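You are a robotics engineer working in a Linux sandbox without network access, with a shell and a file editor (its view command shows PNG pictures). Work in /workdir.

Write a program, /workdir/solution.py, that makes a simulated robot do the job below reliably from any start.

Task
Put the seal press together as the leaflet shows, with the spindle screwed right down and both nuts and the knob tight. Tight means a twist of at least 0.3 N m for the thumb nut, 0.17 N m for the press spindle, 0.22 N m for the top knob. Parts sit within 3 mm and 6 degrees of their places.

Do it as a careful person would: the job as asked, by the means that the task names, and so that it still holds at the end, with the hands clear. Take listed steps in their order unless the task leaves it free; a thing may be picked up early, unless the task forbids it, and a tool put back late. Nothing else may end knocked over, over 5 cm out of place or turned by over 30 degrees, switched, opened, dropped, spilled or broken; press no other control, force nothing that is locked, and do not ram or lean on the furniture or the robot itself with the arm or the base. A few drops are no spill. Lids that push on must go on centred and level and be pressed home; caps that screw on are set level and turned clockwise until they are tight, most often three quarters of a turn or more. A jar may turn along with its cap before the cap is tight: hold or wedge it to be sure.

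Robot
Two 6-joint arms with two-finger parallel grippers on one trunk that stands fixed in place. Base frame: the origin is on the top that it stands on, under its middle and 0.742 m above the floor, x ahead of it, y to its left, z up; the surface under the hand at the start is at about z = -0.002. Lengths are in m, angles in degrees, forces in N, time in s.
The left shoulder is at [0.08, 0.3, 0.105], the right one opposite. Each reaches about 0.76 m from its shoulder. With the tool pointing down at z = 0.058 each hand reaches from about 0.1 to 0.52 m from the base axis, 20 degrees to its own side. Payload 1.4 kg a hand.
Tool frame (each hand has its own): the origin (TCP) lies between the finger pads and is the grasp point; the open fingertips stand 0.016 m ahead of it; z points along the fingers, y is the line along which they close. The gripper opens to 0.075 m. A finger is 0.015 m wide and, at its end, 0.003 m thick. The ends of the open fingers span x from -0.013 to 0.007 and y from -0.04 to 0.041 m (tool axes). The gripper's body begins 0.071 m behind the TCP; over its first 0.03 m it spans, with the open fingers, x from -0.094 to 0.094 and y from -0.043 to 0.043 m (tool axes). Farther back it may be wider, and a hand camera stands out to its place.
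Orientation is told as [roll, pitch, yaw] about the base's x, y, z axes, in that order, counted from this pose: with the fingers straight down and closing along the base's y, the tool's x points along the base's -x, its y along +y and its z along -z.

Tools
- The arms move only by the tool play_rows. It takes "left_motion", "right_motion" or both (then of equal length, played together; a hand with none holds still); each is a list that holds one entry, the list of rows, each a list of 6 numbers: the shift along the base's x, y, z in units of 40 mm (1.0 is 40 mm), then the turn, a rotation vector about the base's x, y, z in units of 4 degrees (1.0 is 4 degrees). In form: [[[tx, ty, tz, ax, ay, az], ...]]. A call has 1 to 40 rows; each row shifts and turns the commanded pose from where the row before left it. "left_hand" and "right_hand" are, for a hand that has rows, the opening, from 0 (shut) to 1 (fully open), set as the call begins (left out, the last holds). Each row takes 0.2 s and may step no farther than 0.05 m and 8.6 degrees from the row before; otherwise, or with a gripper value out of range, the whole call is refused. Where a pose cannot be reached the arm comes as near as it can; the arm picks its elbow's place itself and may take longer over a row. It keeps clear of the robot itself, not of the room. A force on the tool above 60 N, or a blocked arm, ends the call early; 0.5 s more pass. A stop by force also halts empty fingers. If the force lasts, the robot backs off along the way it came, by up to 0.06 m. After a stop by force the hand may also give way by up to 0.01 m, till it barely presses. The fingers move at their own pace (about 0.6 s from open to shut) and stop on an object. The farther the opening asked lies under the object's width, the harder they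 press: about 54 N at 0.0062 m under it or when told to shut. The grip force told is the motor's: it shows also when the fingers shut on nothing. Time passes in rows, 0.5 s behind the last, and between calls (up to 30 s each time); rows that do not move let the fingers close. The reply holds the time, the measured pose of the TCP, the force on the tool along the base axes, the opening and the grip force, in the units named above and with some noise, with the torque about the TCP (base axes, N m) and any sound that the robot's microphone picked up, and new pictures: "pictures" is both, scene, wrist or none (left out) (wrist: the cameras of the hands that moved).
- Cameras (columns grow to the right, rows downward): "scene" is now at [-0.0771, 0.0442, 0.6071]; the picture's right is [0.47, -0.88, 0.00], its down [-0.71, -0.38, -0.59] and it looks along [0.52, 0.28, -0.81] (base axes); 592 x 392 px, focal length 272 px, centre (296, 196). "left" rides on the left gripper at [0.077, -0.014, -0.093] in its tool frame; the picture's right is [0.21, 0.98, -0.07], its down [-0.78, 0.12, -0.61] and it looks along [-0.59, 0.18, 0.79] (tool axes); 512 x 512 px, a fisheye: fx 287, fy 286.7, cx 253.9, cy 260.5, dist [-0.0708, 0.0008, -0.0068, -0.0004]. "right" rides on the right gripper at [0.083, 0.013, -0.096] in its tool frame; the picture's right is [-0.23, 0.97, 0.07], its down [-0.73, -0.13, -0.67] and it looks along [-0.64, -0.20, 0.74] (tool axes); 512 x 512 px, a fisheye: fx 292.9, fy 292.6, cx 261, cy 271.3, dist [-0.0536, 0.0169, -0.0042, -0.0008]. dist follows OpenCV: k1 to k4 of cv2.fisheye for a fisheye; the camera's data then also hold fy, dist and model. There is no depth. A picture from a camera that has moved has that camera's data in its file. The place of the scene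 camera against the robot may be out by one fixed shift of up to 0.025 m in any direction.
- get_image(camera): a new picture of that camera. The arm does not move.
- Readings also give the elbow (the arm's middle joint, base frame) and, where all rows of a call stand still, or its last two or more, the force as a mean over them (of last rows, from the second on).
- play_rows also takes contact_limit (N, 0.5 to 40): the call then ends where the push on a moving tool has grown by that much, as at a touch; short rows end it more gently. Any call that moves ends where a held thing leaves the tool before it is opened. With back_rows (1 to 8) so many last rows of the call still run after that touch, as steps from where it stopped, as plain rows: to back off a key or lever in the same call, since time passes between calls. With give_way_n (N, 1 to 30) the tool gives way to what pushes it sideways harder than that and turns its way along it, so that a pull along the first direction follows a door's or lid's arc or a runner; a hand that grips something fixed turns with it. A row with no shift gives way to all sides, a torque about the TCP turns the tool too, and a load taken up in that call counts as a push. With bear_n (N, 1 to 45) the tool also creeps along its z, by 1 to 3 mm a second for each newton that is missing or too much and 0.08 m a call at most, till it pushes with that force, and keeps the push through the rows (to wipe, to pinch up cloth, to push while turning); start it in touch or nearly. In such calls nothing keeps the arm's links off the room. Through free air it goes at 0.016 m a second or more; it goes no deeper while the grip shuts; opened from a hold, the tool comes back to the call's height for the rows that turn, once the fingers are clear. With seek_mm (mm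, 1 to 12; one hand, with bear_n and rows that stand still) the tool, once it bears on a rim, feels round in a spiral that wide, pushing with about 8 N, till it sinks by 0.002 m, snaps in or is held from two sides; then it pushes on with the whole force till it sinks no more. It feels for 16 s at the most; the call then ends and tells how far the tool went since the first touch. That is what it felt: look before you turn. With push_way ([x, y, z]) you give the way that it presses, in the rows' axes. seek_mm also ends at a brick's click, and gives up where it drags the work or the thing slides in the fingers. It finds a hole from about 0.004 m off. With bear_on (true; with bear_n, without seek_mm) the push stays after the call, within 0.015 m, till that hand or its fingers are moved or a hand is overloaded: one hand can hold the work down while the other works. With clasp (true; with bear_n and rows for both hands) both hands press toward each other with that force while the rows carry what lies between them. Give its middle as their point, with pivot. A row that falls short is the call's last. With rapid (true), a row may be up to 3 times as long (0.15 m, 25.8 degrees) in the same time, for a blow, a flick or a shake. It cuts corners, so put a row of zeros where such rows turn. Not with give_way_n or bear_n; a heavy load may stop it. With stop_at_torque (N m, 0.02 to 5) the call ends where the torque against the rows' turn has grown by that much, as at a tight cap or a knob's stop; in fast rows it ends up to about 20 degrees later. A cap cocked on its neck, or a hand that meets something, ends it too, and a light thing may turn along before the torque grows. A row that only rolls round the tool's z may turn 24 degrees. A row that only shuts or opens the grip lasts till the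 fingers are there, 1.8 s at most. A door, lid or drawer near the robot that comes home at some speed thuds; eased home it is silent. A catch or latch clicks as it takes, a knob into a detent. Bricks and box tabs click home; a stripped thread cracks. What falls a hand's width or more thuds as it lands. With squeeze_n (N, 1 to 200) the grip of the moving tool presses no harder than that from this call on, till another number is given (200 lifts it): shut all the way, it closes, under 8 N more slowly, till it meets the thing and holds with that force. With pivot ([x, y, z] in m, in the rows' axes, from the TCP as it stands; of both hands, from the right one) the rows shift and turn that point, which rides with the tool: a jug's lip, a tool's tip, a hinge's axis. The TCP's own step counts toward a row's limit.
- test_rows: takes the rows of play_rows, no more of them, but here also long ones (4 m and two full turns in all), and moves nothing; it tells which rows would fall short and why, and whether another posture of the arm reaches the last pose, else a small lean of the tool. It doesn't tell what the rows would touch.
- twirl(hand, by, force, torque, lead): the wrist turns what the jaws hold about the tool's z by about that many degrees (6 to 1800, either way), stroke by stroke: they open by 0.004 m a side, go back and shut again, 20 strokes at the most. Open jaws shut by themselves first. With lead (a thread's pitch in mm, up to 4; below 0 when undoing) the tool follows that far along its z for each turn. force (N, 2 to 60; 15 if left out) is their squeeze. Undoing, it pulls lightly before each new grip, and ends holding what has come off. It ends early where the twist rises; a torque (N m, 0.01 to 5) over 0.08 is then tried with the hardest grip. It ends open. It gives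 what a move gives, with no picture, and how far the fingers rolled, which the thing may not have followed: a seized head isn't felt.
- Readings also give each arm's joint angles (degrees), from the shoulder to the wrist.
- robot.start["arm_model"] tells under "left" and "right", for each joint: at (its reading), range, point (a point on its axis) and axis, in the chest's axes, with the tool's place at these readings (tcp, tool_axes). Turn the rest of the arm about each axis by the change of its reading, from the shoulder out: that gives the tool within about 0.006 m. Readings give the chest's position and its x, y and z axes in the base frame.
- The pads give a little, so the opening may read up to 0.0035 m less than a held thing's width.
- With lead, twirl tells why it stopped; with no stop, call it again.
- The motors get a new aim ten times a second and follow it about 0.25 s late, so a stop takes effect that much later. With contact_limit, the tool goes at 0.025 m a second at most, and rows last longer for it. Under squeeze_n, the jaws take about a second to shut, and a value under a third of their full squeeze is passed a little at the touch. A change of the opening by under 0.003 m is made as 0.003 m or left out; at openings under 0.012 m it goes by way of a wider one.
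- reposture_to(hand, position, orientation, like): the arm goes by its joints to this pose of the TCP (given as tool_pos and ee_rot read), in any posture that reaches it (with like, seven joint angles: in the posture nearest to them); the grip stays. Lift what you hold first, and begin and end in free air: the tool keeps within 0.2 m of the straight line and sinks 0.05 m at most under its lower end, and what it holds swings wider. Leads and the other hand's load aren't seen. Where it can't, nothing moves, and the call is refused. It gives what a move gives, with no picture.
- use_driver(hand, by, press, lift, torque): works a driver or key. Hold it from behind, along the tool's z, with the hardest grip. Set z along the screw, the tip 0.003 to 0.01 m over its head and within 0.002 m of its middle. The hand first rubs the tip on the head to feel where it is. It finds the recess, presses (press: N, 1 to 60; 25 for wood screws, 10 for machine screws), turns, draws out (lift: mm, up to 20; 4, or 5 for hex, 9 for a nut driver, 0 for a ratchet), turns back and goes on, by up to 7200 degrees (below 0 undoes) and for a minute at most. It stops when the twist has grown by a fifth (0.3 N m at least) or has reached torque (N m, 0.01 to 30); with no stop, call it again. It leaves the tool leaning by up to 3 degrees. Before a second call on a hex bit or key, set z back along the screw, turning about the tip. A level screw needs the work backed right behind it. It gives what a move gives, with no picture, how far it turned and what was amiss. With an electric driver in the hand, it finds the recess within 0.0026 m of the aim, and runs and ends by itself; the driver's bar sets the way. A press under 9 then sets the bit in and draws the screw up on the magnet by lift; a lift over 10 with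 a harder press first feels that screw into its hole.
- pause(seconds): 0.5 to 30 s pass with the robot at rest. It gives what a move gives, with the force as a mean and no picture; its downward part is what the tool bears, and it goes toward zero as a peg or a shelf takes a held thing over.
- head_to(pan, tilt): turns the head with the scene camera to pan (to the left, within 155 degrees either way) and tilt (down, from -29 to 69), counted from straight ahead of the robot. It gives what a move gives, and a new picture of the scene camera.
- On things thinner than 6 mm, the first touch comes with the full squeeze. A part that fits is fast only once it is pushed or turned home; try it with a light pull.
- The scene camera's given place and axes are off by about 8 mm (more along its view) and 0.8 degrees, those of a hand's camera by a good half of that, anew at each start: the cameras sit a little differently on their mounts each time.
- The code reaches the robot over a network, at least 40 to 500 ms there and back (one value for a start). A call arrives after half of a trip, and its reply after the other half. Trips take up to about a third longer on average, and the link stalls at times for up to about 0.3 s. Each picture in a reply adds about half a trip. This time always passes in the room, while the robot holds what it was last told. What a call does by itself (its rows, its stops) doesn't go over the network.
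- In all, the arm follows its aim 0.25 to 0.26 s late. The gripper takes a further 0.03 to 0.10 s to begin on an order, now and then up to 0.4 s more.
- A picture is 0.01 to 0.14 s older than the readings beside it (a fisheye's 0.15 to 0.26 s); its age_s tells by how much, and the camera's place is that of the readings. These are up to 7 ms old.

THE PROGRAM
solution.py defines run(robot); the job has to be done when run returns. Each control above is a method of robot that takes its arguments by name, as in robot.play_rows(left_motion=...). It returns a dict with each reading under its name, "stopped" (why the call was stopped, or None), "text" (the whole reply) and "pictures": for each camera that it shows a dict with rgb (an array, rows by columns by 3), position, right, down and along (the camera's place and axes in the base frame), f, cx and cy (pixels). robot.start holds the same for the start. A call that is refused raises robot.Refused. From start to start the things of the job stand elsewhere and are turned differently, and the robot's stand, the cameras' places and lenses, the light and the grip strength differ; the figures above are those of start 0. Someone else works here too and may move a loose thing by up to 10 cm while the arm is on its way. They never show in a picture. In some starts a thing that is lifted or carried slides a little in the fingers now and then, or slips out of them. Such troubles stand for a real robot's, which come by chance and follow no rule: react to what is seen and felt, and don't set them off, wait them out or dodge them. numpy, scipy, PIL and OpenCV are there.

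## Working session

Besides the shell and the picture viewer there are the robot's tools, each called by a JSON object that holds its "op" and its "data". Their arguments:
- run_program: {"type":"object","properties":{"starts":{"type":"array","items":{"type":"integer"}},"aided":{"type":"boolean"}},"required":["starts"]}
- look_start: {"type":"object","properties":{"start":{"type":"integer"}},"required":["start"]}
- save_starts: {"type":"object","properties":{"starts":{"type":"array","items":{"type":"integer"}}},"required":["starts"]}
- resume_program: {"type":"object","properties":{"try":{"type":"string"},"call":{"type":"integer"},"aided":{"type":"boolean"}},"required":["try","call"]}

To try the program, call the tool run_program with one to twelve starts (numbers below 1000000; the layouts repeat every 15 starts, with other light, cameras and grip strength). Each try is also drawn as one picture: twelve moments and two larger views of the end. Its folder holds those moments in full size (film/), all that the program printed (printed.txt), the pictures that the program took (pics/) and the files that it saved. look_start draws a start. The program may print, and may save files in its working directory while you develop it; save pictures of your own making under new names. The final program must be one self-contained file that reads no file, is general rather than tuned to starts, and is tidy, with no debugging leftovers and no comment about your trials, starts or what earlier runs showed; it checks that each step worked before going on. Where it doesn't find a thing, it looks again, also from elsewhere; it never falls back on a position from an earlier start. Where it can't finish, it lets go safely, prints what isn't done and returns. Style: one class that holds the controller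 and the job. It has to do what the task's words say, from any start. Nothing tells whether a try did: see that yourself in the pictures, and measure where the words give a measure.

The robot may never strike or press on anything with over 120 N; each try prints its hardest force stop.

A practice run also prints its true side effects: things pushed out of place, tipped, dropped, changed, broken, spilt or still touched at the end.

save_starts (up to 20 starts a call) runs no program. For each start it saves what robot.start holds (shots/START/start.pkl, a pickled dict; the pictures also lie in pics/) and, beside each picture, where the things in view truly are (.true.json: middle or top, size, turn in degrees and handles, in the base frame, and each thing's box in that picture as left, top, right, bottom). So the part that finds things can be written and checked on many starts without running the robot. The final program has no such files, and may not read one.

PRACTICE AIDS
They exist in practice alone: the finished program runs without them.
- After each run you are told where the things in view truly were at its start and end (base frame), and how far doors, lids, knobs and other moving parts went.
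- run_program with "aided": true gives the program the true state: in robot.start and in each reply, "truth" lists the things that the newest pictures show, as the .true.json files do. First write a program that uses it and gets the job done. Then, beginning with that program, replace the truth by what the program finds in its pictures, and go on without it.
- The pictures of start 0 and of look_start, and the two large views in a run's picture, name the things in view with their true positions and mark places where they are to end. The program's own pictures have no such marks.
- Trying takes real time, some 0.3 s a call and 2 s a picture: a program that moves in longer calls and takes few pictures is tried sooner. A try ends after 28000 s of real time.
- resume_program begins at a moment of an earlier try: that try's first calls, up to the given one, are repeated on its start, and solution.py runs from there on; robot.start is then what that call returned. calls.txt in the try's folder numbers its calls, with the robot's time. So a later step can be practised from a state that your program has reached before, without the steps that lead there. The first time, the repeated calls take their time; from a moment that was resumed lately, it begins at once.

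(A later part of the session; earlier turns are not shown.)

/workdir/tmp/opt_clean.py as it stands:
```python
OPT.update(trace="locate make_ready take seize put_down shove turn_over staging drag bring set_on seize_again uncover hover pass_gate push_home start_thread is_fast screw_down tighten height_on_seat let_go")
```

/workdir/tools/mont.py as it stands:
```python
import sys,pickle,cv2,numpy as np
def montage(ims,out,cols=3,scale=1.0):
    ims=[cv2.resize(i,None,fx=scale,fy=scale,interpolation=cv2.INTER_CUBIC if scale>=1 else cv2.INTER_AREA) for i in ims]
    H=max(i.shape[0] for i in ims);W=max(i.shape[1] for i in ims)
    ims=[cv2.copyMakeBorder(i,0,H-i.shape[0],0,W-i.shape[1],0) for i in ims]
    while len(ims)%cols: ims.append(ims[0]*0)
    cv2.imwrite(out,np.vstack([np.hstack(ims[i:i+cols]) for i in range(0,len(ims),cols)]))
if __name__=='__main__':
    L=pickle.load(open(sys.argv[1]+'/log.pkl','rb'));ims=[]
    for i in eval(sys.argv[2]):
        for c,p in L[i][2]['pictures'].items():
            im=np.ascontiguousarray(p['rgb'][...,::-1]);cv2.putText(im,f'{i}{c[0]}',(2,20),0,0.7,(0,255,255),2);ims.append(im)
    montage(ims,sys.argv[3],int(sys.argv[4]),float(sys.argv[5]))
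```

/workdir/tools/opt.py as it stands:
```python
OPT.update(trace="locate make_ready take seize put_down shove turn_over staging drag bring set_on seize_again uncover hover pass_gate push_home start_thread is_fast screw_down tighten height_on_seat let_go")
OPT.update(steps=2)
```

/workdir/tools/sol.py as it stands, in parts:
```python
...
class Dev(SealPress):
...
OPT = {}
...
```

View /workdir/runs/063_start189/film.png

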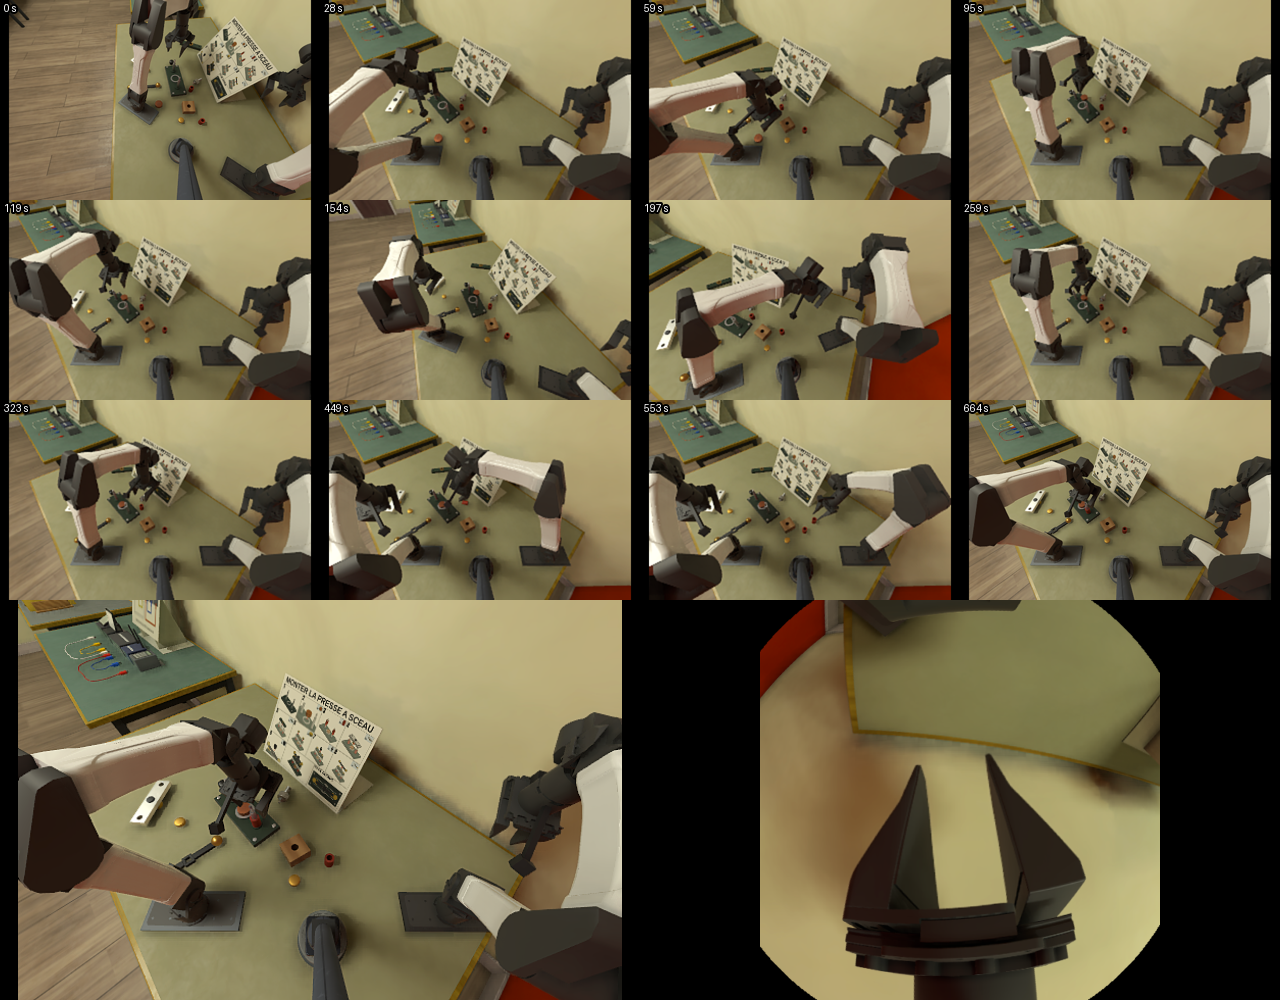

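{"op": "run_program", "data": {"starts": [202,203,204,205,206,207,208,209,210,211,212,213], "aided": false}}

```text
start 202: the program ran to its end; ended at 1544 s after 1012 calls; force stops 0; side effects: none; picture: runs/064_start202/film.png
truly, at the start (base frame, m): counter die middle [0.469, -0.339, 0.007], turned -168.0 degrees; spring sleeve middle [0.114, -0.125, 0.015], turned 160.0 degrees; spring sleeve middle [0.714, -0.287, 0.015], turned -159.0 degrees; die plate middle [0.148, 0.004, 0.015], turned -56.0 degrees; press bridge middle [0.224, 0.128, 0.009], turned -61.0 degrees; fly arm middle [0.27, -0.292, 0.011], turned -52.0 degrees; thumb nut middle [0.295, -0.194, 0.006], turned -138.0 degrees; thumb nut middle [0.449, -0.117, 0.006], turned 138.0 degrees; press spindle middle [0.536, -0.175, 0.014], turned -16.0 degrees; top knob middle [0.324, -0.031, 0.012], turned 123.0 degrees; spindle block middle [0.505, -0.255, 0.016], turned -47.0 degrees; leaflet middle [0.62, 0.058, 0.126], turned -46.0 degrees
truly, at the end (base frame, m): counter die middle [0.339, -0.14, 0.023], turned -104.0 degrees; spring sleeve middle [0.385, -0.183, 0.038], turned 112.0 degrees; spring sleeve middle [0.292, -0.098, 0.038], turned -170.0 degrees; die plate middle [0.338, -0.14, 0.058], turned 137.0 degrees; press bridge middle [0.339, -0.141, 0.095], turned 137.0 degrees; fly arm middle [0.339, -0.14, 0.141], turned 25.0 degrees; thumb nut middle [0.385, -0.183, 0.11], turned -96.0 degrees; thumb nut middle [0.292, -0.098, 0.11], turned -123.0 degrees; press spindle middle [0.339, -0.141, 0.111], turned -65.0 degrees; top knob middle [0.339, -0.141, 0.152], turned 73.0 degrees; spindle block middle [0.505, -0.255, 0.016], turned -47.0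 degrees
Trouble: the spindle is not where it was.
The seal press is put together.

start 203: the program ran to its end; ended at 1403 s after 798 calls; force stops 0; side effects: none; picture: runs/064_start203/film.png
truly, at the start (base frame, m): counter die middle [0.62, -0.306, -0.001], turned 92.0 degrees; spring sleeve middle [0.172, -0.124, 0.007], turned -172.0 degrees; spring sleeve middle [0.237, 0.183, 0.007], turned -78.0 degrees; die plate middle [0.255, 0.071, 0.007], turned 94.0 degrees; press bridge middle [0.412, -0.039, 0.001], turned 21.0 degrees; fly arm middle [0.64, -0.176, 0.003], turned 127.0 degrees; thumb nut middle [0.36, -0.267, -0.002], turned 170.0 degrees; thumb nut middle [0.333, -0.333, -0.002], turned 118.0 degrees; press spindle middle [0.487, -0.093, 0.027], turned 66.0 degrees; top knob middle [0.252, -0.24, 0.004], turned 144.0 degrees; spindle block middle [0.487, -0.093, 0.007], turned -25.0 degrees; leaflet middle [0.581, 0.097, 0.123], turned -42.0 degrees
truly, at the end (base frame, m): counter die middle [0.315, -0.12, 0.014], turned 119.0 degrees; spring sleeve middle [0.356, -0.161, 0.027], turned 130.0 degrees; spring sleeve middle [0.275, -0.08, 0.027], turned -92.0 degrees; die plate middle [0.316, -0.121, 0.045], turned -45.0 degrees; press bridge middle [0.315, -0.12, 0.079], turned -44.0 degrees; fly arm middle [0.315, -0.12, 0.121], turned 172.0 degrees; thumb nut middle [0.356, -0.161, 0.093], turned 130.0 degrees; thumb nut middle [0.274, -0.08, 0.093], turned 97.0 degrees; press spindle middle [0.315, -0.12, 0.093], turned 173.0 degrees; top knob middle [0.315, -0.12, 0.131], turned 91.0 degrees
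The seal press is put together.

start 204: the program ran to its end; ended at 1022 s after 674 calls; force stops 0; side effects: none; picture: runs/064_start204/film.png
truly, at the start (base frame, m): counter die middle [0.137, 0.217, 0.001], turned -115.0 degrees; spring sleeve middle [0.322, 0.116, 0.009], turned -2.0 degrees; spring sleeve middle [0.178, -0.019, 0.009], turned 123.0 degrees; die plate middle [0.363, 0.521, 0.009], turned -5.0 degrees; press bridge middle [0.672, 0.302, 0.003], turned 101.0 degrees; fly arm middle [0.181, 0.356, 0.006], turned -49.0 degrees; thumb nut middle [0.297, 0.418, 0.0], turned 141.0 degrees; thumb nut middle [0.128, 0.07, 0.0], turned -145.0 degrees; press spindle middle [0.395, 0.113, 0.008], turned 157.0 degrees; top knob middle [0.439, 0.325, 0.006], turned 68.0 degrees; leaflet middle [0.537, 0.022, 0.115], turned -137.0 degrees; spindle block middle [0.209, 0.074, 0.01], turned -145.0 degrees
truly, at the end (base frame, m): spring sleeve middle [0.286, 0.188, 0.032], turned 8.0 degrees; die plate middle [0.332, 0.23, 0.052], turned 44.0 degrees; press bridge middle [0.75, 0.21, 0.003], turned 102.0 degrees; fly arm middle [0.181, 0.356, 0.006], turned -49.0 degrees; thumb nut middle [0.297, 0.418, 0.0], turned 141.0 degrees; thumb nut middle [0.128, 0.07, 0.0], turned -145.0 degrees; press spindle middle [0.395, 0.113, 0.008], turned 157.0 degrees; top knob middle [0.439, 0.325, 0.006], turned 68.0 degrees; spindle block middle [0.209, 0.074, 0.01], turned -145.0 degrees
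Trouble: the bridge can't be taken.
Trouble: the bridge can't be taken.
Trouble: the bridge can't be taken.
Trouble: the bridge can't be taken.
Trouble: the bridge can't be taken.
Trouble: the bridge can't be taken.
Trouble: the bridge can't be taken.
Trouble: the bridge can't be taken.
Trouble: the bridge can't be taken.
Trouble: the bridge can't be taken.
Trouble: the bridge can't be taken.
Trouble: the bridge can't be taken.
Trouble: the bridge can't be taken.
Trouble: the bridge can't be taken.
Trouble: the bridge can't be taken.
Trouble: the bridge can't be taken.
Trouble: the bridge can't be taken.
Trouble: the bridge can't be taken.
Trouble: the bridge can't be taken.
Trouble: the bridge can't be taken.
Stopped: the bridge could not be fitted. Not done: bridge, nut, nut, spindle, fly arm, knob

start 205: the program ran to its end; ended at 1509 s after 741 calls; force stops 0; side effects: none; picture: runs/064_start205/film.png
truly, at the start (base frame, m): counter die middle [0.096, 0.003, 0.005], turned -123.0 degrees; spring sleeve middle [0.167, 0.353, 0.013], turned -7.0 degrees; spring sleeve middle [0.654, 0.269, 0.013], turned 40.0 degrees; die plate middle [0.517, 0.397, 0.013], turned 158.0 degrees; press bridge middle [0.4, 0.494, 0.007], turned -173.0 degrees; fly arm middle [0.205, -0.097, 0.009], turned 61.0 degrees; thumb nut middle [0.17, 0.127, 0.004], turned 145.0 degrees; thumb nut middle [0.091, 0.115, 0.004], turned -99.0 degrees; press spindle middle [0.316, 0.027, 0.034], turned -170.0 degrees; top knob middle [0.255, 0.252, 0.01], turned 85.0 degrees; spindle block middle [0.316, 0.027, 0.013], turned -156.0 degrees; leaflet middle [0.596, 0.014, 0.139], turned -135.0 degrees
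truly, at the end (base frame, m): counter die middle [0.317, 0.211, 0.021], turned -102.0 degrees; spring sleeve middle [0.273, 0.167, 0.035], turned -115.0 degrees; die plate middle [0.316, 0.21, 0.055], turned -135.0 degrees; press bridge middle [0.316, 0.21, 0.091], turned -135.0 degrees; fly arm middle [0.317, 0.21, 0.136], turned 153.0 degrees; thumb nut middle [0.273, 0.167, 0.106], turned -88.0 degrees; thumb nut middle [0.361, 0.254, 0.106], turned 66.0 degrees; press spindle middle [0.316, 0.21, 0.106], turned 64.0 degrees; top knob middle [0.316, 0.21, 0.147], turned -161.0 degrees; spindle block middle [0.318, 0.023, 0.013], turned -155.0 degrees
Trouble: the bridge is not where it was.
The seal press is put together.

start 206: the program ran to its end; ended at 2158 s after 1153 calls; force stops 0; side effects: none; picture: runs/064_start206/film.png
truly, at the start (base frame, m): counter die middle [0.524, -0.326, 0.009], turned 15.0 degrees; spring sleeve middle [0.133, -0.016, 0.017], turned 29.0 degrees; spring sleeve middle [0.669, -0.254, 0.017], turned 30.0 degrees; die plate middle [0.308, 0.097, 0.017], turned 152.0 degrees; press bridge middle [0.115, -0.135, 0.011], turned 148.0 degrees; fly arm middle [0.468, -0.057, 0.014], turned 168.0 degrees; thumb nut middle [0.192, 0.053, 0.008], turned 45.0 degrees; thumb nut middle [0.571, -0.267, 0.008], turned -21.0 degrees; press spindle middle [0.596, -0.141, 0.016], turned 15.0 degrees; top knob middle [0.246, 0.244, 0.014], turned -96.0 degrees; spindle block middle [0.494, -0.224, 0.018], turned -17.0 degrees; leaflet middle [0.553, 0.114, 0.134], turned -42.0 degrees
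truly, at the end (base frame, m): counter die middle [0.338, -0.132, 0.026], turned 56.0 degrees; spring sleeve middle [0.387, -0.174, 0.04], turned -31.0 degrees; spring sleeve middle [0.288, -0.091, 0.04], turned 41.0 degrees; die plate middle [0.338, -0.133, 0.061], turned -41.0 degrees; press bridge middle [0.338, -0.133, 0.099], turned -41.0 degrees; fly arm middle [0.338, -0.132, 0.146], turned 170.0 degrees; thumb nut middle [0.387, -0.175, 0.114], turned 12.0 degrees; thumb nut middle [0.289, -0.091, 0.114], turned 8.0 degrees; press spindle middle [0.338, -0.133, 0.115], turned -10.0 degrees; top knob middle [0.338, -0.133, 0.157], turned -39.0 degrees; spindle block middle [0.494, -0.224, 0.018], turned -17.0 degrees
Trouble: the plate is not where it was.
The seal press is put together.

start 207: the program ran to its end; ended at 1715 s after 943 calls; force stops 0; side effects: none; picture: runs/064_start207/film.png
truly, at the start (base frame, m): counter die middle [0.521, -0.504, 0.005], turned 30.0 degrees; spring sleeve middle [0.174, 0.084, 0.013], turned -28.0 degrees; die plate middle [0.448, -0.115, 0.013], turned -54.0 degrees; press bridge middle [0.165, -0.096, 0.007], turned -152.0 degrees; fly arm middle [0.738, -0.32, 0.01], turned -104.0 degrees; thumb nut middle [0.258, -0.364, 0.004], turned 70.0 degrees; thumb nut middle [0.07, 0.048, 0.004], turned -2.0 degrees; press spindle middle [0.508, -0.401, 0.011], turned -83.0 degrees; top knob middle [0.256, 0.004, 0.01], turned 149.0 degrees; spindle block middle [0.533, -0.35, 0.014], turned -73.0 degrees; leaflet middle [0.587, -0.007, 0.133], turned -54.0 degrees
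truly, at the end (base frame, m): counter die middle [0.355, -0.21, 0.021], turned 83.0 degrees; spring sleeve middle [0.316, -0.163, 0.035], turned -179.0 degrees; spring sleeve middle [0.394, -0.258, 0.035], turned -107.0 degrees; die plate middle [0.355, -0.21, 0.055], turned -51.0 degrees; press bridge middle [0.355, -0.21, 0.09], turned 130.0 degrees; fly arm middle [0.355, -0.209, 0.135], turned -167.0 degrees; thumb nut middle [0.394, -0.257, 0.105], turned -7.0 degrees; thumb nut middle [0.316, -0.163, 0.105], turned -176.0 degrees; press spindle middle [0.355, -0.21, 0.105], turned 103.0 degrees; top knob middle [0.355, -0.21, 0.145], turned 174.0 degrees; spindle block middle [0.533, -0.35, 0.014], turned -73.0 degrees
The seal press is put together.

start 208: the program ran to its end; ended at 1517 s after 771 calls; force stops 0; side effects: none; picture: runs/064_start208/film.png
truly, at the start (base frame, m): counter die middle [0.11, 0.085, 0.006], turned -139.0 degrees; spring sleeve middle [0.07, -0.089, 0.014], turned 166.0 degrees; spring sleeve middle [0.486, -0.433, 0.014], turned 65.0 degrees; die plate middle [0.497, -0.27, 0.014], turned -88.0 degrees; press bridge middle [0.316, 0.217, 0.008], turned -145.0 degrees; fly arm middle [0.421, -0.078, 0.011], turned 57.0 degrees; thumb nut middle [0.262, -0.279, 0.005], turned -168.0 degrees; thumb nut middle [0.33, -0.388, 0.005], turned -103.0 degrees; press spindle middle [0.411, -0.215, 0.013], turned 3.0 degrees; top knob middle [0.204, -0.08, 0.011], turned -142.0 degrees; spindle block middle [0.348, -0.308, 0.015], turned 36.0 degrees; leaflet middle [0.654, -0.142, 0.133], turned -85.0 degrees
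truly, at the end (base frame, m): counter die middle [0.297, -0.118, 0.022], turned -171.0 degrees; spring sleeve middle [0.303, -0.18, 0.036], turned 113.0 degrees; spring sleeve middle [0.292, -0.055, 0.036], turned 156.0 degrees; die plate middle [0.298, -0.117, 0.056], turned -85.0 degrees; press bridge middle [0.298, -0.118, 0.092], turned -85.0 degrees; fly arm middle [0.297, -0.117, 0.138], turned 24.0 degrees; thumb nut middle [0.303, -0.179, 0.107], turned -35.0 degrees; thumb nut middle [0.292, -0.056, 0.107], turned 76.0 degrees; press spindle middle [0.298, -0.118, 0.108], turned 114.0 degrees; top knob middle [0.298, -0.118, 0.148], turned 46.0 degrees; spindle block middle [0.348, -0.308, 0.015], turned 36.0 degrees
Trouble: the die is not where it was.
The seal press is put together.

start 209: the program ran to its end; ended at 1565 s after 965 calls; force stops 0; side effects: none; picture: runs/064_start209/film.png
truly, at the start (base frame, m): counter die middle [0.171, 0.14, 0.003], turned -99.0 degrees; spring sleeve middle [0.386, -0.004, 0.011], turned 90.0 degrees; spring sleeve middle [0.069, -0.088, 0.011], turned -91.0 degrees; die plate middle [0.555, 0.245, 0.011], turned -116.0 degrees; press bridge middle [0.404, 0.475, 0.005], turned 44.0 degrees; fly arm middle [0.221, -0.136, 0.007], turned -145.0 degrees; thumb nut middle [0.475, 0.094, 0.002], turned -92.0 degrees; thumb nut middle [0.07, 0.127, 0.002], turned -120.0 degrees; press spindle middle [0.282, 0.035, 0.01], turned -58.0 degrees; top knob middle [0.412, 0.295, 0.008], turned -52.0 degrees; leaflet middle [0.543, -0.081, 0.134], turned -139.0 degrees; spindle block middle [0.185, 0.001, 0.011], turned -92.0 degrees
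truly, at the end (base frame, m): counter die middle [0.311, 0.152, 0.019], turned -55.0 degrees; spring sleeve middle [0.265, 0.111, 0.033], turned 89.0 degrees; die plate middle [0.311, 0.151, 0.053], turned -139.0 degrees; press bridge middle [0.312, 0.151, 0.089], turned 41.0 degrees; fly arm middle [0.312, 0.151, 0.134], turned -63.0 degrees; thumb nut middle [0.264, 0.111, 0.104], turned 95.0 degrees; thumb nut middle [0.358, 0.193, 0.104], turned 116.0 degrees; press spindle middle [0.312, 0.151, 0.105], turned -152.0 degrees; top knob middle [0.312, 0.151, 0.145], turned 137.0 degrees; spindle block middle [0.185, 0.001, 0.011], turned -92.0 degrees
Trouble: the plate is not where it was.
Trouble: the fingers met something at the nut.
Trouble: the fingers met something at the nut.
The seal press is put together.

start 210: the program ran to its end; ended at 1440 s after 809 calls; force stops 0; side effects: none; picture: runs/064_start210/film.png
truly, at the start (base frame, m): counter die middle [0.233, 0.085, 0.006], turned -48.0 degrees; spring sleeve middle [0.654, 0.193, 0.014], turned -17.0 degrees; spring sleeve middle [0.098, -0.004, 0.014], turned 104.0 degrees; die plate middle [0.244, 0.224, 0.014], turned 58.0 degrees; press bridge middle [0.612, 0.515, 0.008], turned 173.0 degrees; fly arm middle [0.314, -0.038, 0.01], turned -122.0 degrees; thumb nut middle [0.473, 0.364, 0.005], turned 141.0 degrees; thumb nut middle [0.06, 0.137, 0.005], turned 29.0 degrees; press spindle middle [0.186, 0.02, 0.034], turned -139.0 degrees; top knob middle [0.415, 0.289, 0.011], turned 62.0 degrees; spindle block middle [0.186, 0.02, 0.014], turned -150.0 degrees; leaflet middle [0.685, 0.015, 0.139], turned -132.0 degrees
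truly, at the end (base frame, m): counter die middle [0.371, 0.166, 0.021], turned -46.0 degrees; spring sleeve middle [0.33, 0.125, 0.034], turned -64.0 degrees; spring sleeve middle [0.412, 0.206, 0.034], turned -169.0 degrees; die plate middle [0.37, 0.165, 0.052], turned 45.0 degrees; press bridge middle [0.371, 0.166, 0.086], turned -136.0 degrees; fly arm middle [0.371, 0.167, 0.128], turned -10.0 degrees; thumb nut middle [0.33, 0.126, 0.1], turned 178.0 degrees; thumb nut middle [0.412, 0.206, 0.1], turned 144.0 degrees; press spindle middle [0.371, 0.166, 0.1], turned -100.0 degrees; top knob middle [0.371, 0.166, 0.138], turned -75.0 degrees; spindle block middle [0.187, 0.017, 0.014], turned -151.0 degrees
The seal press is put together.

start 211: the program ran to its end; ended at 2039 s after 1120 calls; force stops 0; side effects: none; picture: runs/064_start211/film.png
truly, at the start (base frame, m): counter die middle [0.079, 0.157, 0.009], turned 40.0 degrees; spring sleeve middle [0.565, -0.179, 0.017], turned 21.0 degrees; spring sleeve middle [0.189, -0.006, 0.017], turned 43.0 degrees; die plate middle [0.686, -0.294, 0.017], turned 41.0 degrees; press bridge middle [0.246, 0.065, 0.011], turned -41.0 degrees; fly arm middle [0.318, -0.29, 0.013], turned -78.0 degrees; thumb nut middle [0.469, -0.275, 0.008], turned -36.0 degrees; thumb nut middle [0.516, -0.345, 0.008], turned -39.0 degrees; press spindle middle [0.518, -0.103, 0.016], turned -153.0 degrees; top knob middle [0.198, -0.162, 0.014], turned -78.0 degrees; spindle block middle [0.556, -0.268, 0.018], turned -26.0 degrees; leaflet middle [0.59, 0.079, 0.141], turned -45.0 degrees
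truly, at the end (base frame, m): counter die middle [0.387, -0.165, 0.026], turned -34.0 degrees; spring sleeve middle [0.434, -0.209, 0.041], turned 21.0 degrees; spring sleeve middle [0.338, -0.12, 0.041], turned 113.0 degrees; die plate middle [0.387, -0.164, 0.062], turned -43.0 degrees; press bridge middle [0.385, -0.164, 0.1], turned 136.0 degrees; fly arm middle [0.385, -0.163, 0.149], turned 19.0 degrees; thumb nut middle [0.434, -0.209, 0.116], turned -86.0 degrees; thumb nut middle [0.338, -0.119, 0.116], turned -22.0 degrees; press spindle middle [0.385, -0.164, 0.117], turned 18.0 degrees; top knob middle [0.385, -0.164, 0.16], turned -158.0 degrees; spindle block middle [0.556, -0.268, 0.018], turned -26.0 degrees
Trouble: the right arm stopped in row 4 (right hand): the held thing left the tool; the commanded pose is now the measured one.
Trouble: the right arm stopped in row 7 (right hand): the held thing left the tool; the commanded pose is now the measured one.
The seal press is put together.

start 212: the program ran to its end; ended at 1537 s after 753 calls; force stops 0; side effects: none; picture: runs/064_start212/film.png
truly, at the start (base frame, m): counter die middle [0.285, -0.45, 0.0], turned -60.0 degrees; spring sleeve middle [0.129, 0.124, 0.008], turned 12.0 degrees; spring sleeve middle [0.202, -0.15, 0.008], turned 24.0 degrees; die plate middle [0.205, 0.199, 0.008], turned -66.0 degrees; press bridge middle [0.407, 0.152, 0.002], turned 68.0 degrees; fly arm middle [0.435, -0.304, 0.004], turned -74.0 degrees; thumb nut middle [0.182, -0.206, -0.001], turned -84.0 degrees; thumb nut middle [0.217, -0.393, -0.001], turned -99.0 degrees; press spindle middle [0.275, -0.291, 0.006], turned 162.0 degrees; top knob middle [0.329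, -0.026, 0.005], turned 150.0 degrees; spindle block middle [0.322, -0.36, 0.008], turned -39.0 degrees; leaflet middle [0.59, -0.272, 0.126], turned -86.0 degrees
truly, at the end (base frame, m): counter die middle [0.28, -0.163, 0.016], turned -3.0 degrees; spring sleeve middle [0.28, -0.103, 0.029], turned 3.0 degrees; spring sleeve middle [0.281, -0.223, 0.029], turned -35.0 degrees; die plate middle [0.281, -0.163, 0.049], turned -89.0 degrees; press bridge middle [0.282, -0.164, 0.084], turned 90.0 degrees; fly arm middle [0.281, -0.163, 0.128], turned 26.0 degrees; thumb nut middle [0.281, -0.223, 0.098], turned 48.0 degrees; thumb nut middle [0.281, -0.102, 0.098], turned 168.0 degrees; press spindle middle [0.282, -0.164, 0.099], turned -64.0 degrees; top knob middle [0.282, -0.164, 0.138], turned 166.0 degrees; spindle block middle [0.322, -0.36, 0.008], turned -39.0 degrees; leaflet middle [0.59, -0.272, 0.126], turned -86.0 degrees
The seal press is put together.

start 213: the program ran to its end; ended at 1388 s after 804 calls; force stops 0; side effects: none; picture: runs/064_start213/film.png
truly, at the start (base frame, m): counter die middle [0.211, -0.237, 0.007], turned -135.0 degrees; spring sleeve middle [0.346, -0.497, 0.015], turned 87.0 degrees; spring sleeve middle [0.163, 0.009, 0.015], turned -61.0 degrees; die plate middle [0.43, -0.106, 0.015], turned -154.0 degrees; press bridge middle [0.222, 0.254, 0.009], turned -57.0 degrees; fly arm middle [0.49, -0.261, 0.011], turned -96.0 degrees; thumb nut middle [0.314, 0.162, 0.006], turned -79.0 degrees; thumb nut middle [0.191, -0.397, 0.006], turned -86.0 degrees; press spindle middle [0.327, -0.386, 0.013], turned 143.0 degrees; top knob middle [0.086, 0.015, 0.012], turned 138.0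 degrees; spindle block middle [0.37, -0.282, 0.015], turned -81.0 degrees; leaflet middle [0.622, -0.007, 0.122], turned -84.0 degrees
truly, at the end (base frame, m): counter die middle [0.31, -0.097, 0.023], turned -101.0 degrees; spring sleeve middle [0.316, -0.161, 0.038], turned 154.0 degrees; die plate middle [0.31, -0.097, 0.058], turned -84.0 degrees; press bridge middle [0.31, -0.096, 0.096], turned -85.0 degrees; fly arm middle [0.31, -0.096, 0.143], turned -113.0 degrees; thumb nut middle [0.316, -0.161, 0.111], turned 75.0 degrees; thumb nut middle [0.304, -0.033, 0.111], turned -167.0 degrees; press spindle middle [0.31, -0.096, 0.112], turned 156.0 degrees; top knob middle [0.31, -0.096, 0.153], turned -64.0 degrees; spindle block middle [0.37, -0.282, 0.015], turned -81.0 degrees
The seal press is put together.
```

View /workdir/runs/064_start204/film.png

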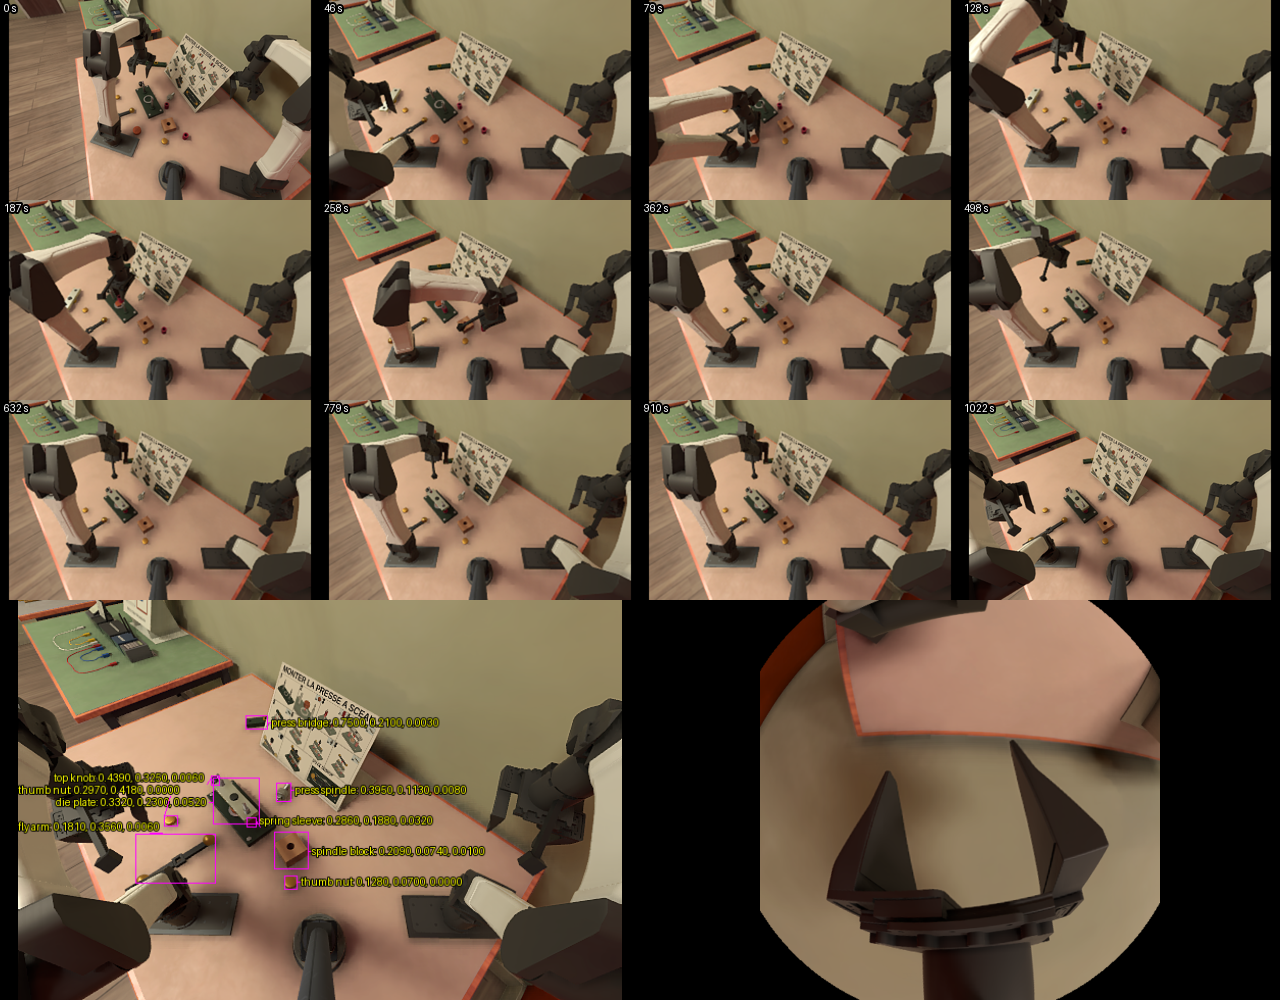

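```bash
cd /workdir && ls runs/064_start204 && ls runs/064_start204/pics | grep png | wc -l && cat tools/replay.py && cat tools/pm.py && sed -n 1,5p runs/064_start204/calls.txt | cut -c1-300
```

```text
calls.txt
film
film.png
pics
printed.txt
solution.py
80
# replays a logged run from its last mark before a call; stops when that call has returned
from sol import *
from show import load,rgb
class Stop(BaseException):pass
class Tape:
    class Refused(Exception):pass
    def __init__(s,L,i,end):s.L,s.i,s.end,s.start,s.worst=L,i,end,L[0][2],0
    def go(s,**k):
        if s.i>=s.end:raise Stop
        s.i+=1;n,a,r=s.L[s.i];r=dict(r,fits=[])
        for h in HANDS:
            if h+'_motion' in k:
                x,y=np.array(k[h+'_motion']),np.array(a.get(h+'_motion',[]));s.worst=max(s.worst,np.abs(x-y).max() if x.shape==y.shape else 99)
        for p in r['pictures'].values():rgb(p)
        return r
    play_rows=head_to=go
_L={}
def replay(run,end,cls=SealPress,quiet=True):
    if run not in _L:_L.clear();_L[run]=load(run)
    f=max(f for f in glob.glob(f'/workdir/runs/{run}/mark_*.pkl') if int(f.split('_')[-2])<end);i=int(f.split('_')[-2])
    j=cls.__new__(cls);j.__dict__.update(pickle.load(open(f,'rb'))[1]);j.done=set(j.done)
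    j.robot=Tape(_L[run],i,end);j.reply=_L[run][i][2]
    try:
        while j.open_steps():j.step(*j.open_steps()[0])
    except Stop:pass
    return j
class AtLoad(SealPress):
    def sight_load(s,arm,p):
        if s.robot.i>=s.robot.end:s.pic=p;s.arm=arm;raise Stop
        super().sight_load(arm,p)
import sys,glob,os,cv2
from mont import montage
run,lo,hi,cols,sc=sys.argv[1],int(sys.argv[2]),int(sys.argv[3]),int(sys.argv[4]),float(sys.argv[5])
fs=sorted(glob.glob(f'/workdir/runs/{run}/pics/*.png'),key=lambda f:int(os.path.basename(f).split('_')[0]))
ims=[]
for f in fs:
    n=int(os.path.basename(f).split('_')[0])
    if lo<=n<=hi:
        im=cv2.imread(f); im=cv2.resize(im,(512,int(512*im.shape[0]/im.shape[1]))); cv2.putText(im,os.path.basename(f)[:-4],(4,34),0,1.2,(0,255,255),3); ims.append(im)
montage(ims,'/workdir/tmp/a.png',cols,sc); print(len(ims))
1 2.4 s play_rows
2 4.9 s play_rows
3 6.5 s head_to
4 14.8 s play_rows
5 15.8 s play_rows
```

```bash
cd /workdir && cp tmp/opt_clean.py tools/opt.py && cat >> tools/opt.py <<'EOF'
OPT.update(steps=5)
_rec = Dev.recover
def _recover(self):
    stop = "can't be taken" in str(sys.exc_info()[1])
    _rec(self)
    if stop:
        raise KeyboardInterrupt
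Dev.recover = _recover
EOF
./build.sh && cd tools && python3 pm.py 064_start204 180 300 5 0.5; cat ../src/45_parts.py; grep -n "def find_leaflet" -A32 ../src/35_detect.py
```

```text
17


# ---------------------------------------------------------------- the parts (in mm, for a kit of size 1)

def part(grip, width, seat, gates, squeeze=200, pitch=0, twist=0):
    """grip: height at which it is held. seat and gates: height of its foot when it is home, and where it may catch on
    the way there. twist: what counts as tight (N m)."""
    return Record(grip=grip, width=width, seat=seat, gates=gates, squeeze=squeeze, pitch=pitch, twist=twist)


PARTS = {
    "die": part(16, 40, 16, (22,)),
    "sleeve": part(25, 25, 22, (109, 84), squeeze=20),
    "plate": part(20, 42, 42, (95, 70)),
    "bridge": part(10, 36, 84, (109,)),
    "nut": part(11, 27.2, 102, (109,), pitch=1.25, twist=0.3),
    "spindle": part(41, 31, 76, (106,), pitch=2, twist=0.17),
    "fly arm": part(8.5, 26, 127, (143, 135)),
    "knob": part(17.5, 29, 136, (143,), pitch=1.25, twist=0.22),
}
STEPS = (("die", 0), ("sleeve", -62), ("sleeve", 62), ("plate", 0), ("bridge", 0), ("nut", -62), ("nut", 62),
         ("spindle", 0), ("fly arm", 0), ("knob", 0))
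MIDDLES = {"base": 0, "block": 17.5 * MM, **{kind: PARTS[kind].grip * MM for kind in PARTS}}
KIT = ("base", "bridge", "fly arm", "plate", "block", "die", "sleeve", "sleeve", "knob", "nut", "nut", "spindle")
FACES = {"spindle": (90, 0), "sleeve": (0, 90), "knob": (0, 68, 90), "nut": (0, 90, 180), "die": (0, 90),
         "plate": (0, 90, 180), "bridge": (0, 90, 180), "fly arm": (0, 80, 180, 106)}  # how far it may lie tipped over
HEIGHTS = {"plate": 34, "bridge": 22.3, "fly arm": 10}  # of the long parts, at their middles
CLEAR = {**dict.fromkeys(KIT, 0.7),  # how much of its outline has to show for a thing to count as found
         "spindle": 0.52, "block": 0.6, "bridge": 0.62, "plate": 0.66}
CAPS = ("nut", "knob")  # they stay on only once their thread has caught
SPINDLE_THREAD = 16  # the spindle rests less than this above its seat before it is screwed in
WAISTS = {"die": 9, "spindle": 39.85}  # turned end for end about this height, they have much the same outline
HOME_WITHIN = 0.0028
ENDS = {"plate": (-66, 66), "bridge": (-66, 66), "fly arm": (-82, 82)}
HOSTS = {"spindle": "bridge", "fly arm": "spindle", "knob": "spindle"}
SEARCH = [0.75 * MM * n ** 0.65 * np.array([np.cos(2.4 * n), np.sin(2.4 * n)]) for n in (0, *range(15))]  # a spiral


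def tipped(kind, face, slope=0):
    """The pose of a thing, from its middle, that has tipped over that far. Long things roll about their length,
    and slope where they lean on something."""
    return turn(Y, slope * DEG) @ turn(Y if kind in ROUND else X, face * DEG) @ shift(z=-MIDDLES[kind])


def is_leaning(kind, place):
    return kind in HEIGHTS and abs(place[2, 0]) > 0.12
57:def find_leaflet(picture, frame):
58-    """Pose and width of the leaflet, a sheet with print up to its edges that stands behind that frame and faces it."""
59-    tone = np.log(picture["light"] + 0.02)
60-    paper = cv2.morphologyEx(tone, cv2.MORPH_CLOSE, np.ones((7, 7)))
61-    ink = np.float32((paper - tone).mean(2) > 0.15) * picture["free"]
62-    ink = np.minimum(4 * cv2.GaussianBlur(ink, (0, 0), 4), 1)
63-    run = np.linspace(-0.47, 0.47, 12)
64-    rim = np.vstack([np.c_[run, 0 * run + side][:, ::order] for side in (-0.5, 0.5) for order in (1, -1)])
65-    marks = leaflet_face(*np.vstack([rim * scale + [0, 0.5] for scale in (0.5, 0.8, 1.15, 0.985, 1.015)]).T)
66-    random, span = np.random.default_rng(0), np.array([0.3, 0.12, 15 * DEG, 0.07])
67-    guesses = random.uniform(-1, 1, (10000, 4))
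68-    for spread in 0.15 * 0.8 ** np.arange(12):
69-        x, y, spin, width = ([0, 0.24, 0, 0.42] + span * guesses.clip(-1, 1)).T
70-        poses = shift(x, y) @ turn(Z, spin)
71-        pixels = project(picture, carry(frame @ poses, marks * width[:, None, None]))
72-        inks, tones = sample(ink, pixels).reshape(-1, 5, len(rim)), sample(paper, pixels).reshape(-1, 5, len(rim), 3)
73-        edge = np.minimum(norm(tones[:, 3] - tones[:, 4]), 1) ** 0.5 * sample(picture["free"], pixels[:, -len(rim):])
74-        order = np.argsort(-(inks[:, 0] + inks[:, 1] - inks[:, 2] + 2 * edge).mean(1))[:100]
75-        guesses = np.vstack([guesses[order], guesses[order.repeat(20)] + spread * random.normal(size=(2000, 4))])
76-    return poses[order[0]], width[order[0]]
```

{"op": "run_program", "data": {"starts": [204], "aided": true}}

```text
start 204: the program ran to its end; ended at 601 s after 377 calls; force stops 0; side effects: none; picture: runs/065_start204/film.png
truly, at the start (base frame, m): counter die middle [0.137, 0.217, 0.001], turned -115.0 degrees; spring sleeve middle [0.322, 0.116, 0.009], turned -2.0 degrees; spring sleeve middle [0.178, -0.019, 0.009], turned 123.0 degrees; die plate middle [0.363, 0.521, 0.009], turned -5.0 degrees; press bridge middle [0.672, 0.302, 0.003], turned 101.0 degrees; fly arm middle [0.181, 0.356, 0.006], turned -49.0 degrees; thumb nut middle [0.297, 0.418, 0.0], turned 141.0 degrees; thumb nut middle [0.128, 0.07, 0.0], turned -145.0 degrees; press spindle middle [0.395, 0.113, 0.008], turned 157.0 degrees; top knob middle [0.439, 0.325, 0.006], turned 68.0 degrees; leaflet middle [0.537, 0.022, 0.115], turned -137.0 degrees; spindle block middle [0.209, 0.074, 0.01], turned -145.0 degrees
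truly, at the end (base frame, m): counter die middle [0.332, 0.231, 0.017], turned -151.0 degrees; spring sleeve middle [0.287, 0.188, 0.032], turned 10.0 degrees; spring sleeve middle [0.378, 0.275, 0.032], turned -174.0 degrees; die plate middle [0.332, 0.23, 0.052], turned 44.0 degrees; press bridge middle [0.333, 0.231, 0.089], turned -137.0 degrees; fly arm middle [0.181, 0.356, 0.006], turned -49.0 degrees; thumb nut middle [0.297, 0.418, 0.0], turned 141.0 degrees; thumb nut middle [0.128, 0.07, 0.0], turned -145.0 degrees; press spindle middle [0.395, 0.113, 0.008], turned 157.0 degrees; top knob middle [0.439, 0.325, 0.006], turned 68.0 degrees; spindle block middle [0.209, 0.074, 0.01], turned -145.0 degrees; leaflet middle [0.537, 0.022, 0.115], turned -137.0 degrees
ck (most recent call last):
  File "solution.py", line 2218, in run
    job.work()
    ~~~~~~~~^^
  File "solution.py", line 1988, in work
    self.step(*self.open_steps()[0])
    ~~~~~~~~~^^^^^^^^^^^^^^^^^^^^^^^
  File "solution.py", line 2129, in step
    raise KeyboardInterrupt
KeyboardInterrupt
```

```bash
cd /workdir && grep -v " see \|fingers " runs/065_start204/dev.txt | cut -c1-190 | sed -n '/MARK bridge/,$p' | head -40; grep -n "bridge" runs/065_start204/dev.txt | grep -o "^[0-9]*:\[[0-9]* [0-9]*s\]\|true.*" | paste - - | uniq -f2 | head; ls runs/064_start204/pics | grep png | tr '\n' ' '
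```

```text
[217 373s] === MARK bridge cpu 45 wall 361
[217 373s] k 1.0168 table [-4.56] base [335.04 232.66 -5.26] 43.22
[217 373s] left off [-0.22 -0.45 -0.45 -1.7 0.11 1.76] shift [-4.71 1.1 1.78] give [0.04 0.08 0.34 1.32] play [-0.03 -0.03 0. 0.01 0.03 0.02] mount [-2.41 -0.4 -4.26 0.42 0.06 0.64]
[217 373s] > height_on_seat bridge 0
[217 373s] < height_on_seat None w 75.1 F [3.5 -0.2 1.3] M [-0.02 0.05 0.03] tcp [335.4 232.9 149.] [0.672 0.302 0.003] yaw 101.0 tilt 0
[217 373s] > make_ready bridge 0
[217 373s]  > locate bridge
[219 378s]   FOUND bridge True face 0 sc 0.95 col 0.62 len 665 chi 1 [675. 302. 5.] err [2.6 0.1 3.] true [0.672 0.302 0.003] yaw 101.0 tilt 0
[219 378s]  < locate None w 75.1 F [-6.5 -0.6 -1.5] M [-0.05 0.05 0.0] tcp [621.3 302.4 93.9] [0.672 0.302 0.003] yaw 101.0 tilt 0
[219 378s]  > staging bridge 0
[219 378s]  < staging None w 75.1 F [-6.5 -0.6 -1.5] M [-0.05 0.05 0.0] tcp [621.3 302.4 93.9] [0.672 0.302 0.003] yaw 101.0 tilt 0
[219 378s]  > drag bridge
[219 378s]  < drag False w 75.1 F [-6.5 -0.6 -1.5] M [-0.05 0.05 0.0] tcp [621.3 302.4 93.9] [0.672 0.302 0.003] yaw 101.0 tilt 0
[219 378s]  > shove bridge
[261 437s]  < shove True w 13.0 F [-1.1 0.7 -3.0] M [0.02 -0.06 -0.04] tcp [618.6 338.4 59.3] [0.63 0.288 0.003] yaw 135.0 tilt 0
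[261 437s]  > locate bridge
[263 439s]   FOUND bridge True face 0 sc 0.95 col 0.52 len 814 chi 0 [633. 288. 5.] err [3.2 0.1 3.3] true [0.63 0.288 0.003] yaw 135.0 tilt 0
[265 446s]   FOUND bridge True face 0 sc 0.91 col 0.52 len 665 chi 0 [633. 289. 5.] err [3.1 0.9 3.2] true [0.63 0.288 0.003] yaw 135.0 tilt 0
[265 446s]  < locate None w 75.1 F [-7.2 -0.8 -1.8] M [0.07 -0.11 -0.04] tcp [579.5 291.1 94.8] [0.63 0.288 0.003] yaw 135.0 tilt 0
[265 446s] < make_ready [4.9 -0. 18.4] w 75.1 F [-7.2 -0.8 -1.8] M [0.07 -0.11 -0.04] tcp [579.5 291.1 94.8] [0.63 0.288 0.003] yaw 135.0 tilt 0
[265 446s] > take left bridge [4.9 -0. 18.4]
[265 446s]  > seize left bridge [4.9 -0. 18.4]
[309 507s]  < seize None w 36.5 F [2.4 0.3 1.7] M [0.02 0.16 -0.11] tcp [630.5 292.5 13.1] part [252.1 -161. 0.1] tilt [-0.4 -0.2] yaw 91.4 [0.631 0.288 0.003] yaw 135.0 tilt 0
[311 510s] < take None w 36.5 F [1.2 -0.9 -6.6] M [0.06 -0.02 0.06] tcp [616.2 305.6 39.2] part [250.7 -141.8 25.4] tilt [0.1 -1.3] yaw 91.8 [0.616 0.3 0.027] yaw 135.0 tilt 1
[311 510s] > bring bridge 0 [4.9 -0. 18.4]
[349 559s] < bring [0. 0. 85.4] w 36.5 F [1.9 -2.5 -1.7] M [-0.01 0.07 -0.05] tcp [331.8 224.9 139.8] part [-2.8 -3. 124.5] tilt [0.2 -1.] yaw 179.6 [0.332 0.226 0.13] yaw -137.0 tilt 1
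[349 559s] > set_on bridge [0. 0. 85.4]
[349 559s]  > pass_gate left [0. 0. 85.4] 0.1109
[349 559s]   > hover left [0. 0. 114.9] 0.0007 2
[355 570s]   < hover None w 36.5 F [0.7 0.1 -1.0] M [-0.02 0.11 -0.07] tcp [331.4 229.1 132.1] part [0. -0.2 112.4] tilt [-0.1 0.] yaw 180.0 [0.332 0.232 0.117] yaw -137.0 tilt 0
[360 576s]  < pass_gate [0. 0. 85.4] w 36.5 F [-0.7 1.0 -0.9] M [0.0 0.09 -0.05] tcp [332. 229.1 123.9] part [0.5 -0.6 104.4] tilt [-0.2 0.] yaw -179.9 [0.333 0.232 0.109] yaw -137.0 tilt 0
[360 576s]  > push_home left [0. 0. 85.4]
[364 581s]   > hover left [0. 0. 103.1] 0.0007 1
[367 587s]   < hover None w 36.5 F [-0.8 0.1 -2.7] M [0.0 0.13 -0.08] tcp [331.2 228.7 119.8] part [-0.2 -0.3 100.3] tilt [0.3 -0.2] yaw 179.9 [0.332 0.231 0.105] yaw -137.0 tilt 0
[373 593s]  < push_home None w 36.5 F [1.7 -1.9 4.4] M [-0.33 0.36 -0.08] tcp [331.8 228.7 103.3] part [0.3 -0.7 84.1] tilt [-0. 0.] yaw -180.0 [0.333 0.231 0.089] yaw -137.0 tilt 0
[373 593s]  > let_go left True 0.0300
[375 596s]  < let_go None w 48.3 F [-1.1 0.6 -3.2] M [-0.08 0.06 -0.03] tcp [338. 231.7 139.]
[375 596s] < set_on None w 48.3 F [-1.1 0.6 -3.2] M [-0.08 0.06 -0.03] tcp [338. 231.7 139.] [0.333 0.231 0.089] yaw -137.0 tilt 0
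[375 596s] > height_on_seat bridge 0
[377 600s] < height_on_seat 0.0003 w 75.1 F [3.1 -2.1 1.5] M [0.03 0.02 0.01] tcp [334.5 233.7 140.7] [0.333 0.231 0.089] yaw -137.0 tilt 0
5:[3 7s]	6:[3 7s]
7:[3 7s]	8:[3 7s]
9:[3 7s]	true [0.672 0.302 0.003] yaw 101.0 tilt 0
446:[217 373s]	449:[217 373s]
451:[217 373s]	452:[217 373s]
453:[219 378s]	454:[219 378s]
true [0.672 0.302 0.003] yaw 101.0 tilt 0	456:[219 378s]
458:[219 378s]	460:[219 378s]
462:[261 437s]	463:[263 439s]
464:[263 439s]	true [0.63 0.288 0.003] yaw 135.0 tilt 0
000_left.png 000_right.png 000_scene.png 003_scene.png 006_left.png 009_left.png 011_left.png 014_left.png 016_left.png 019_left.png 022_scene.png 024_left.png 028_left.png 032_left.png 035_left.png 042_left.png 045_left.png 047_left.png 050_left.png 094_left.png 096_left.png 099_left.png 101_left.png 104_left.png 106_left.png 110_left.png 112_left.png 119_left.png 121_left.png 124_left.png 126_left.png 134_left.png 136_left.png 163_left.png 165_left.png 169_left.png 171_left.png 177_left.png 180_left.png 182_left.png 184_left.png 193_left.png 195_left.png 220_left.png 222_left.png 226_left.png 228_left.png 234_left.png 237_left.png 239_left.png 241_left.png 247_left.png 249_left.png 269_left.png 271_left.png 322_left.png 324_left.png 424_left.png 426_left.png 428_scene.png 430_left.png 444_left.png 459_left.png 474_left.png 488_left.png 503_left.png 517_left.png 532_left.png 546_left.png 561_left.png 575_left.png 590_left.png 604_left.png 619_left.png 633_left.png 647_left.png 662_left.png 676_left.png 691_left.png 705_left.png 
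```

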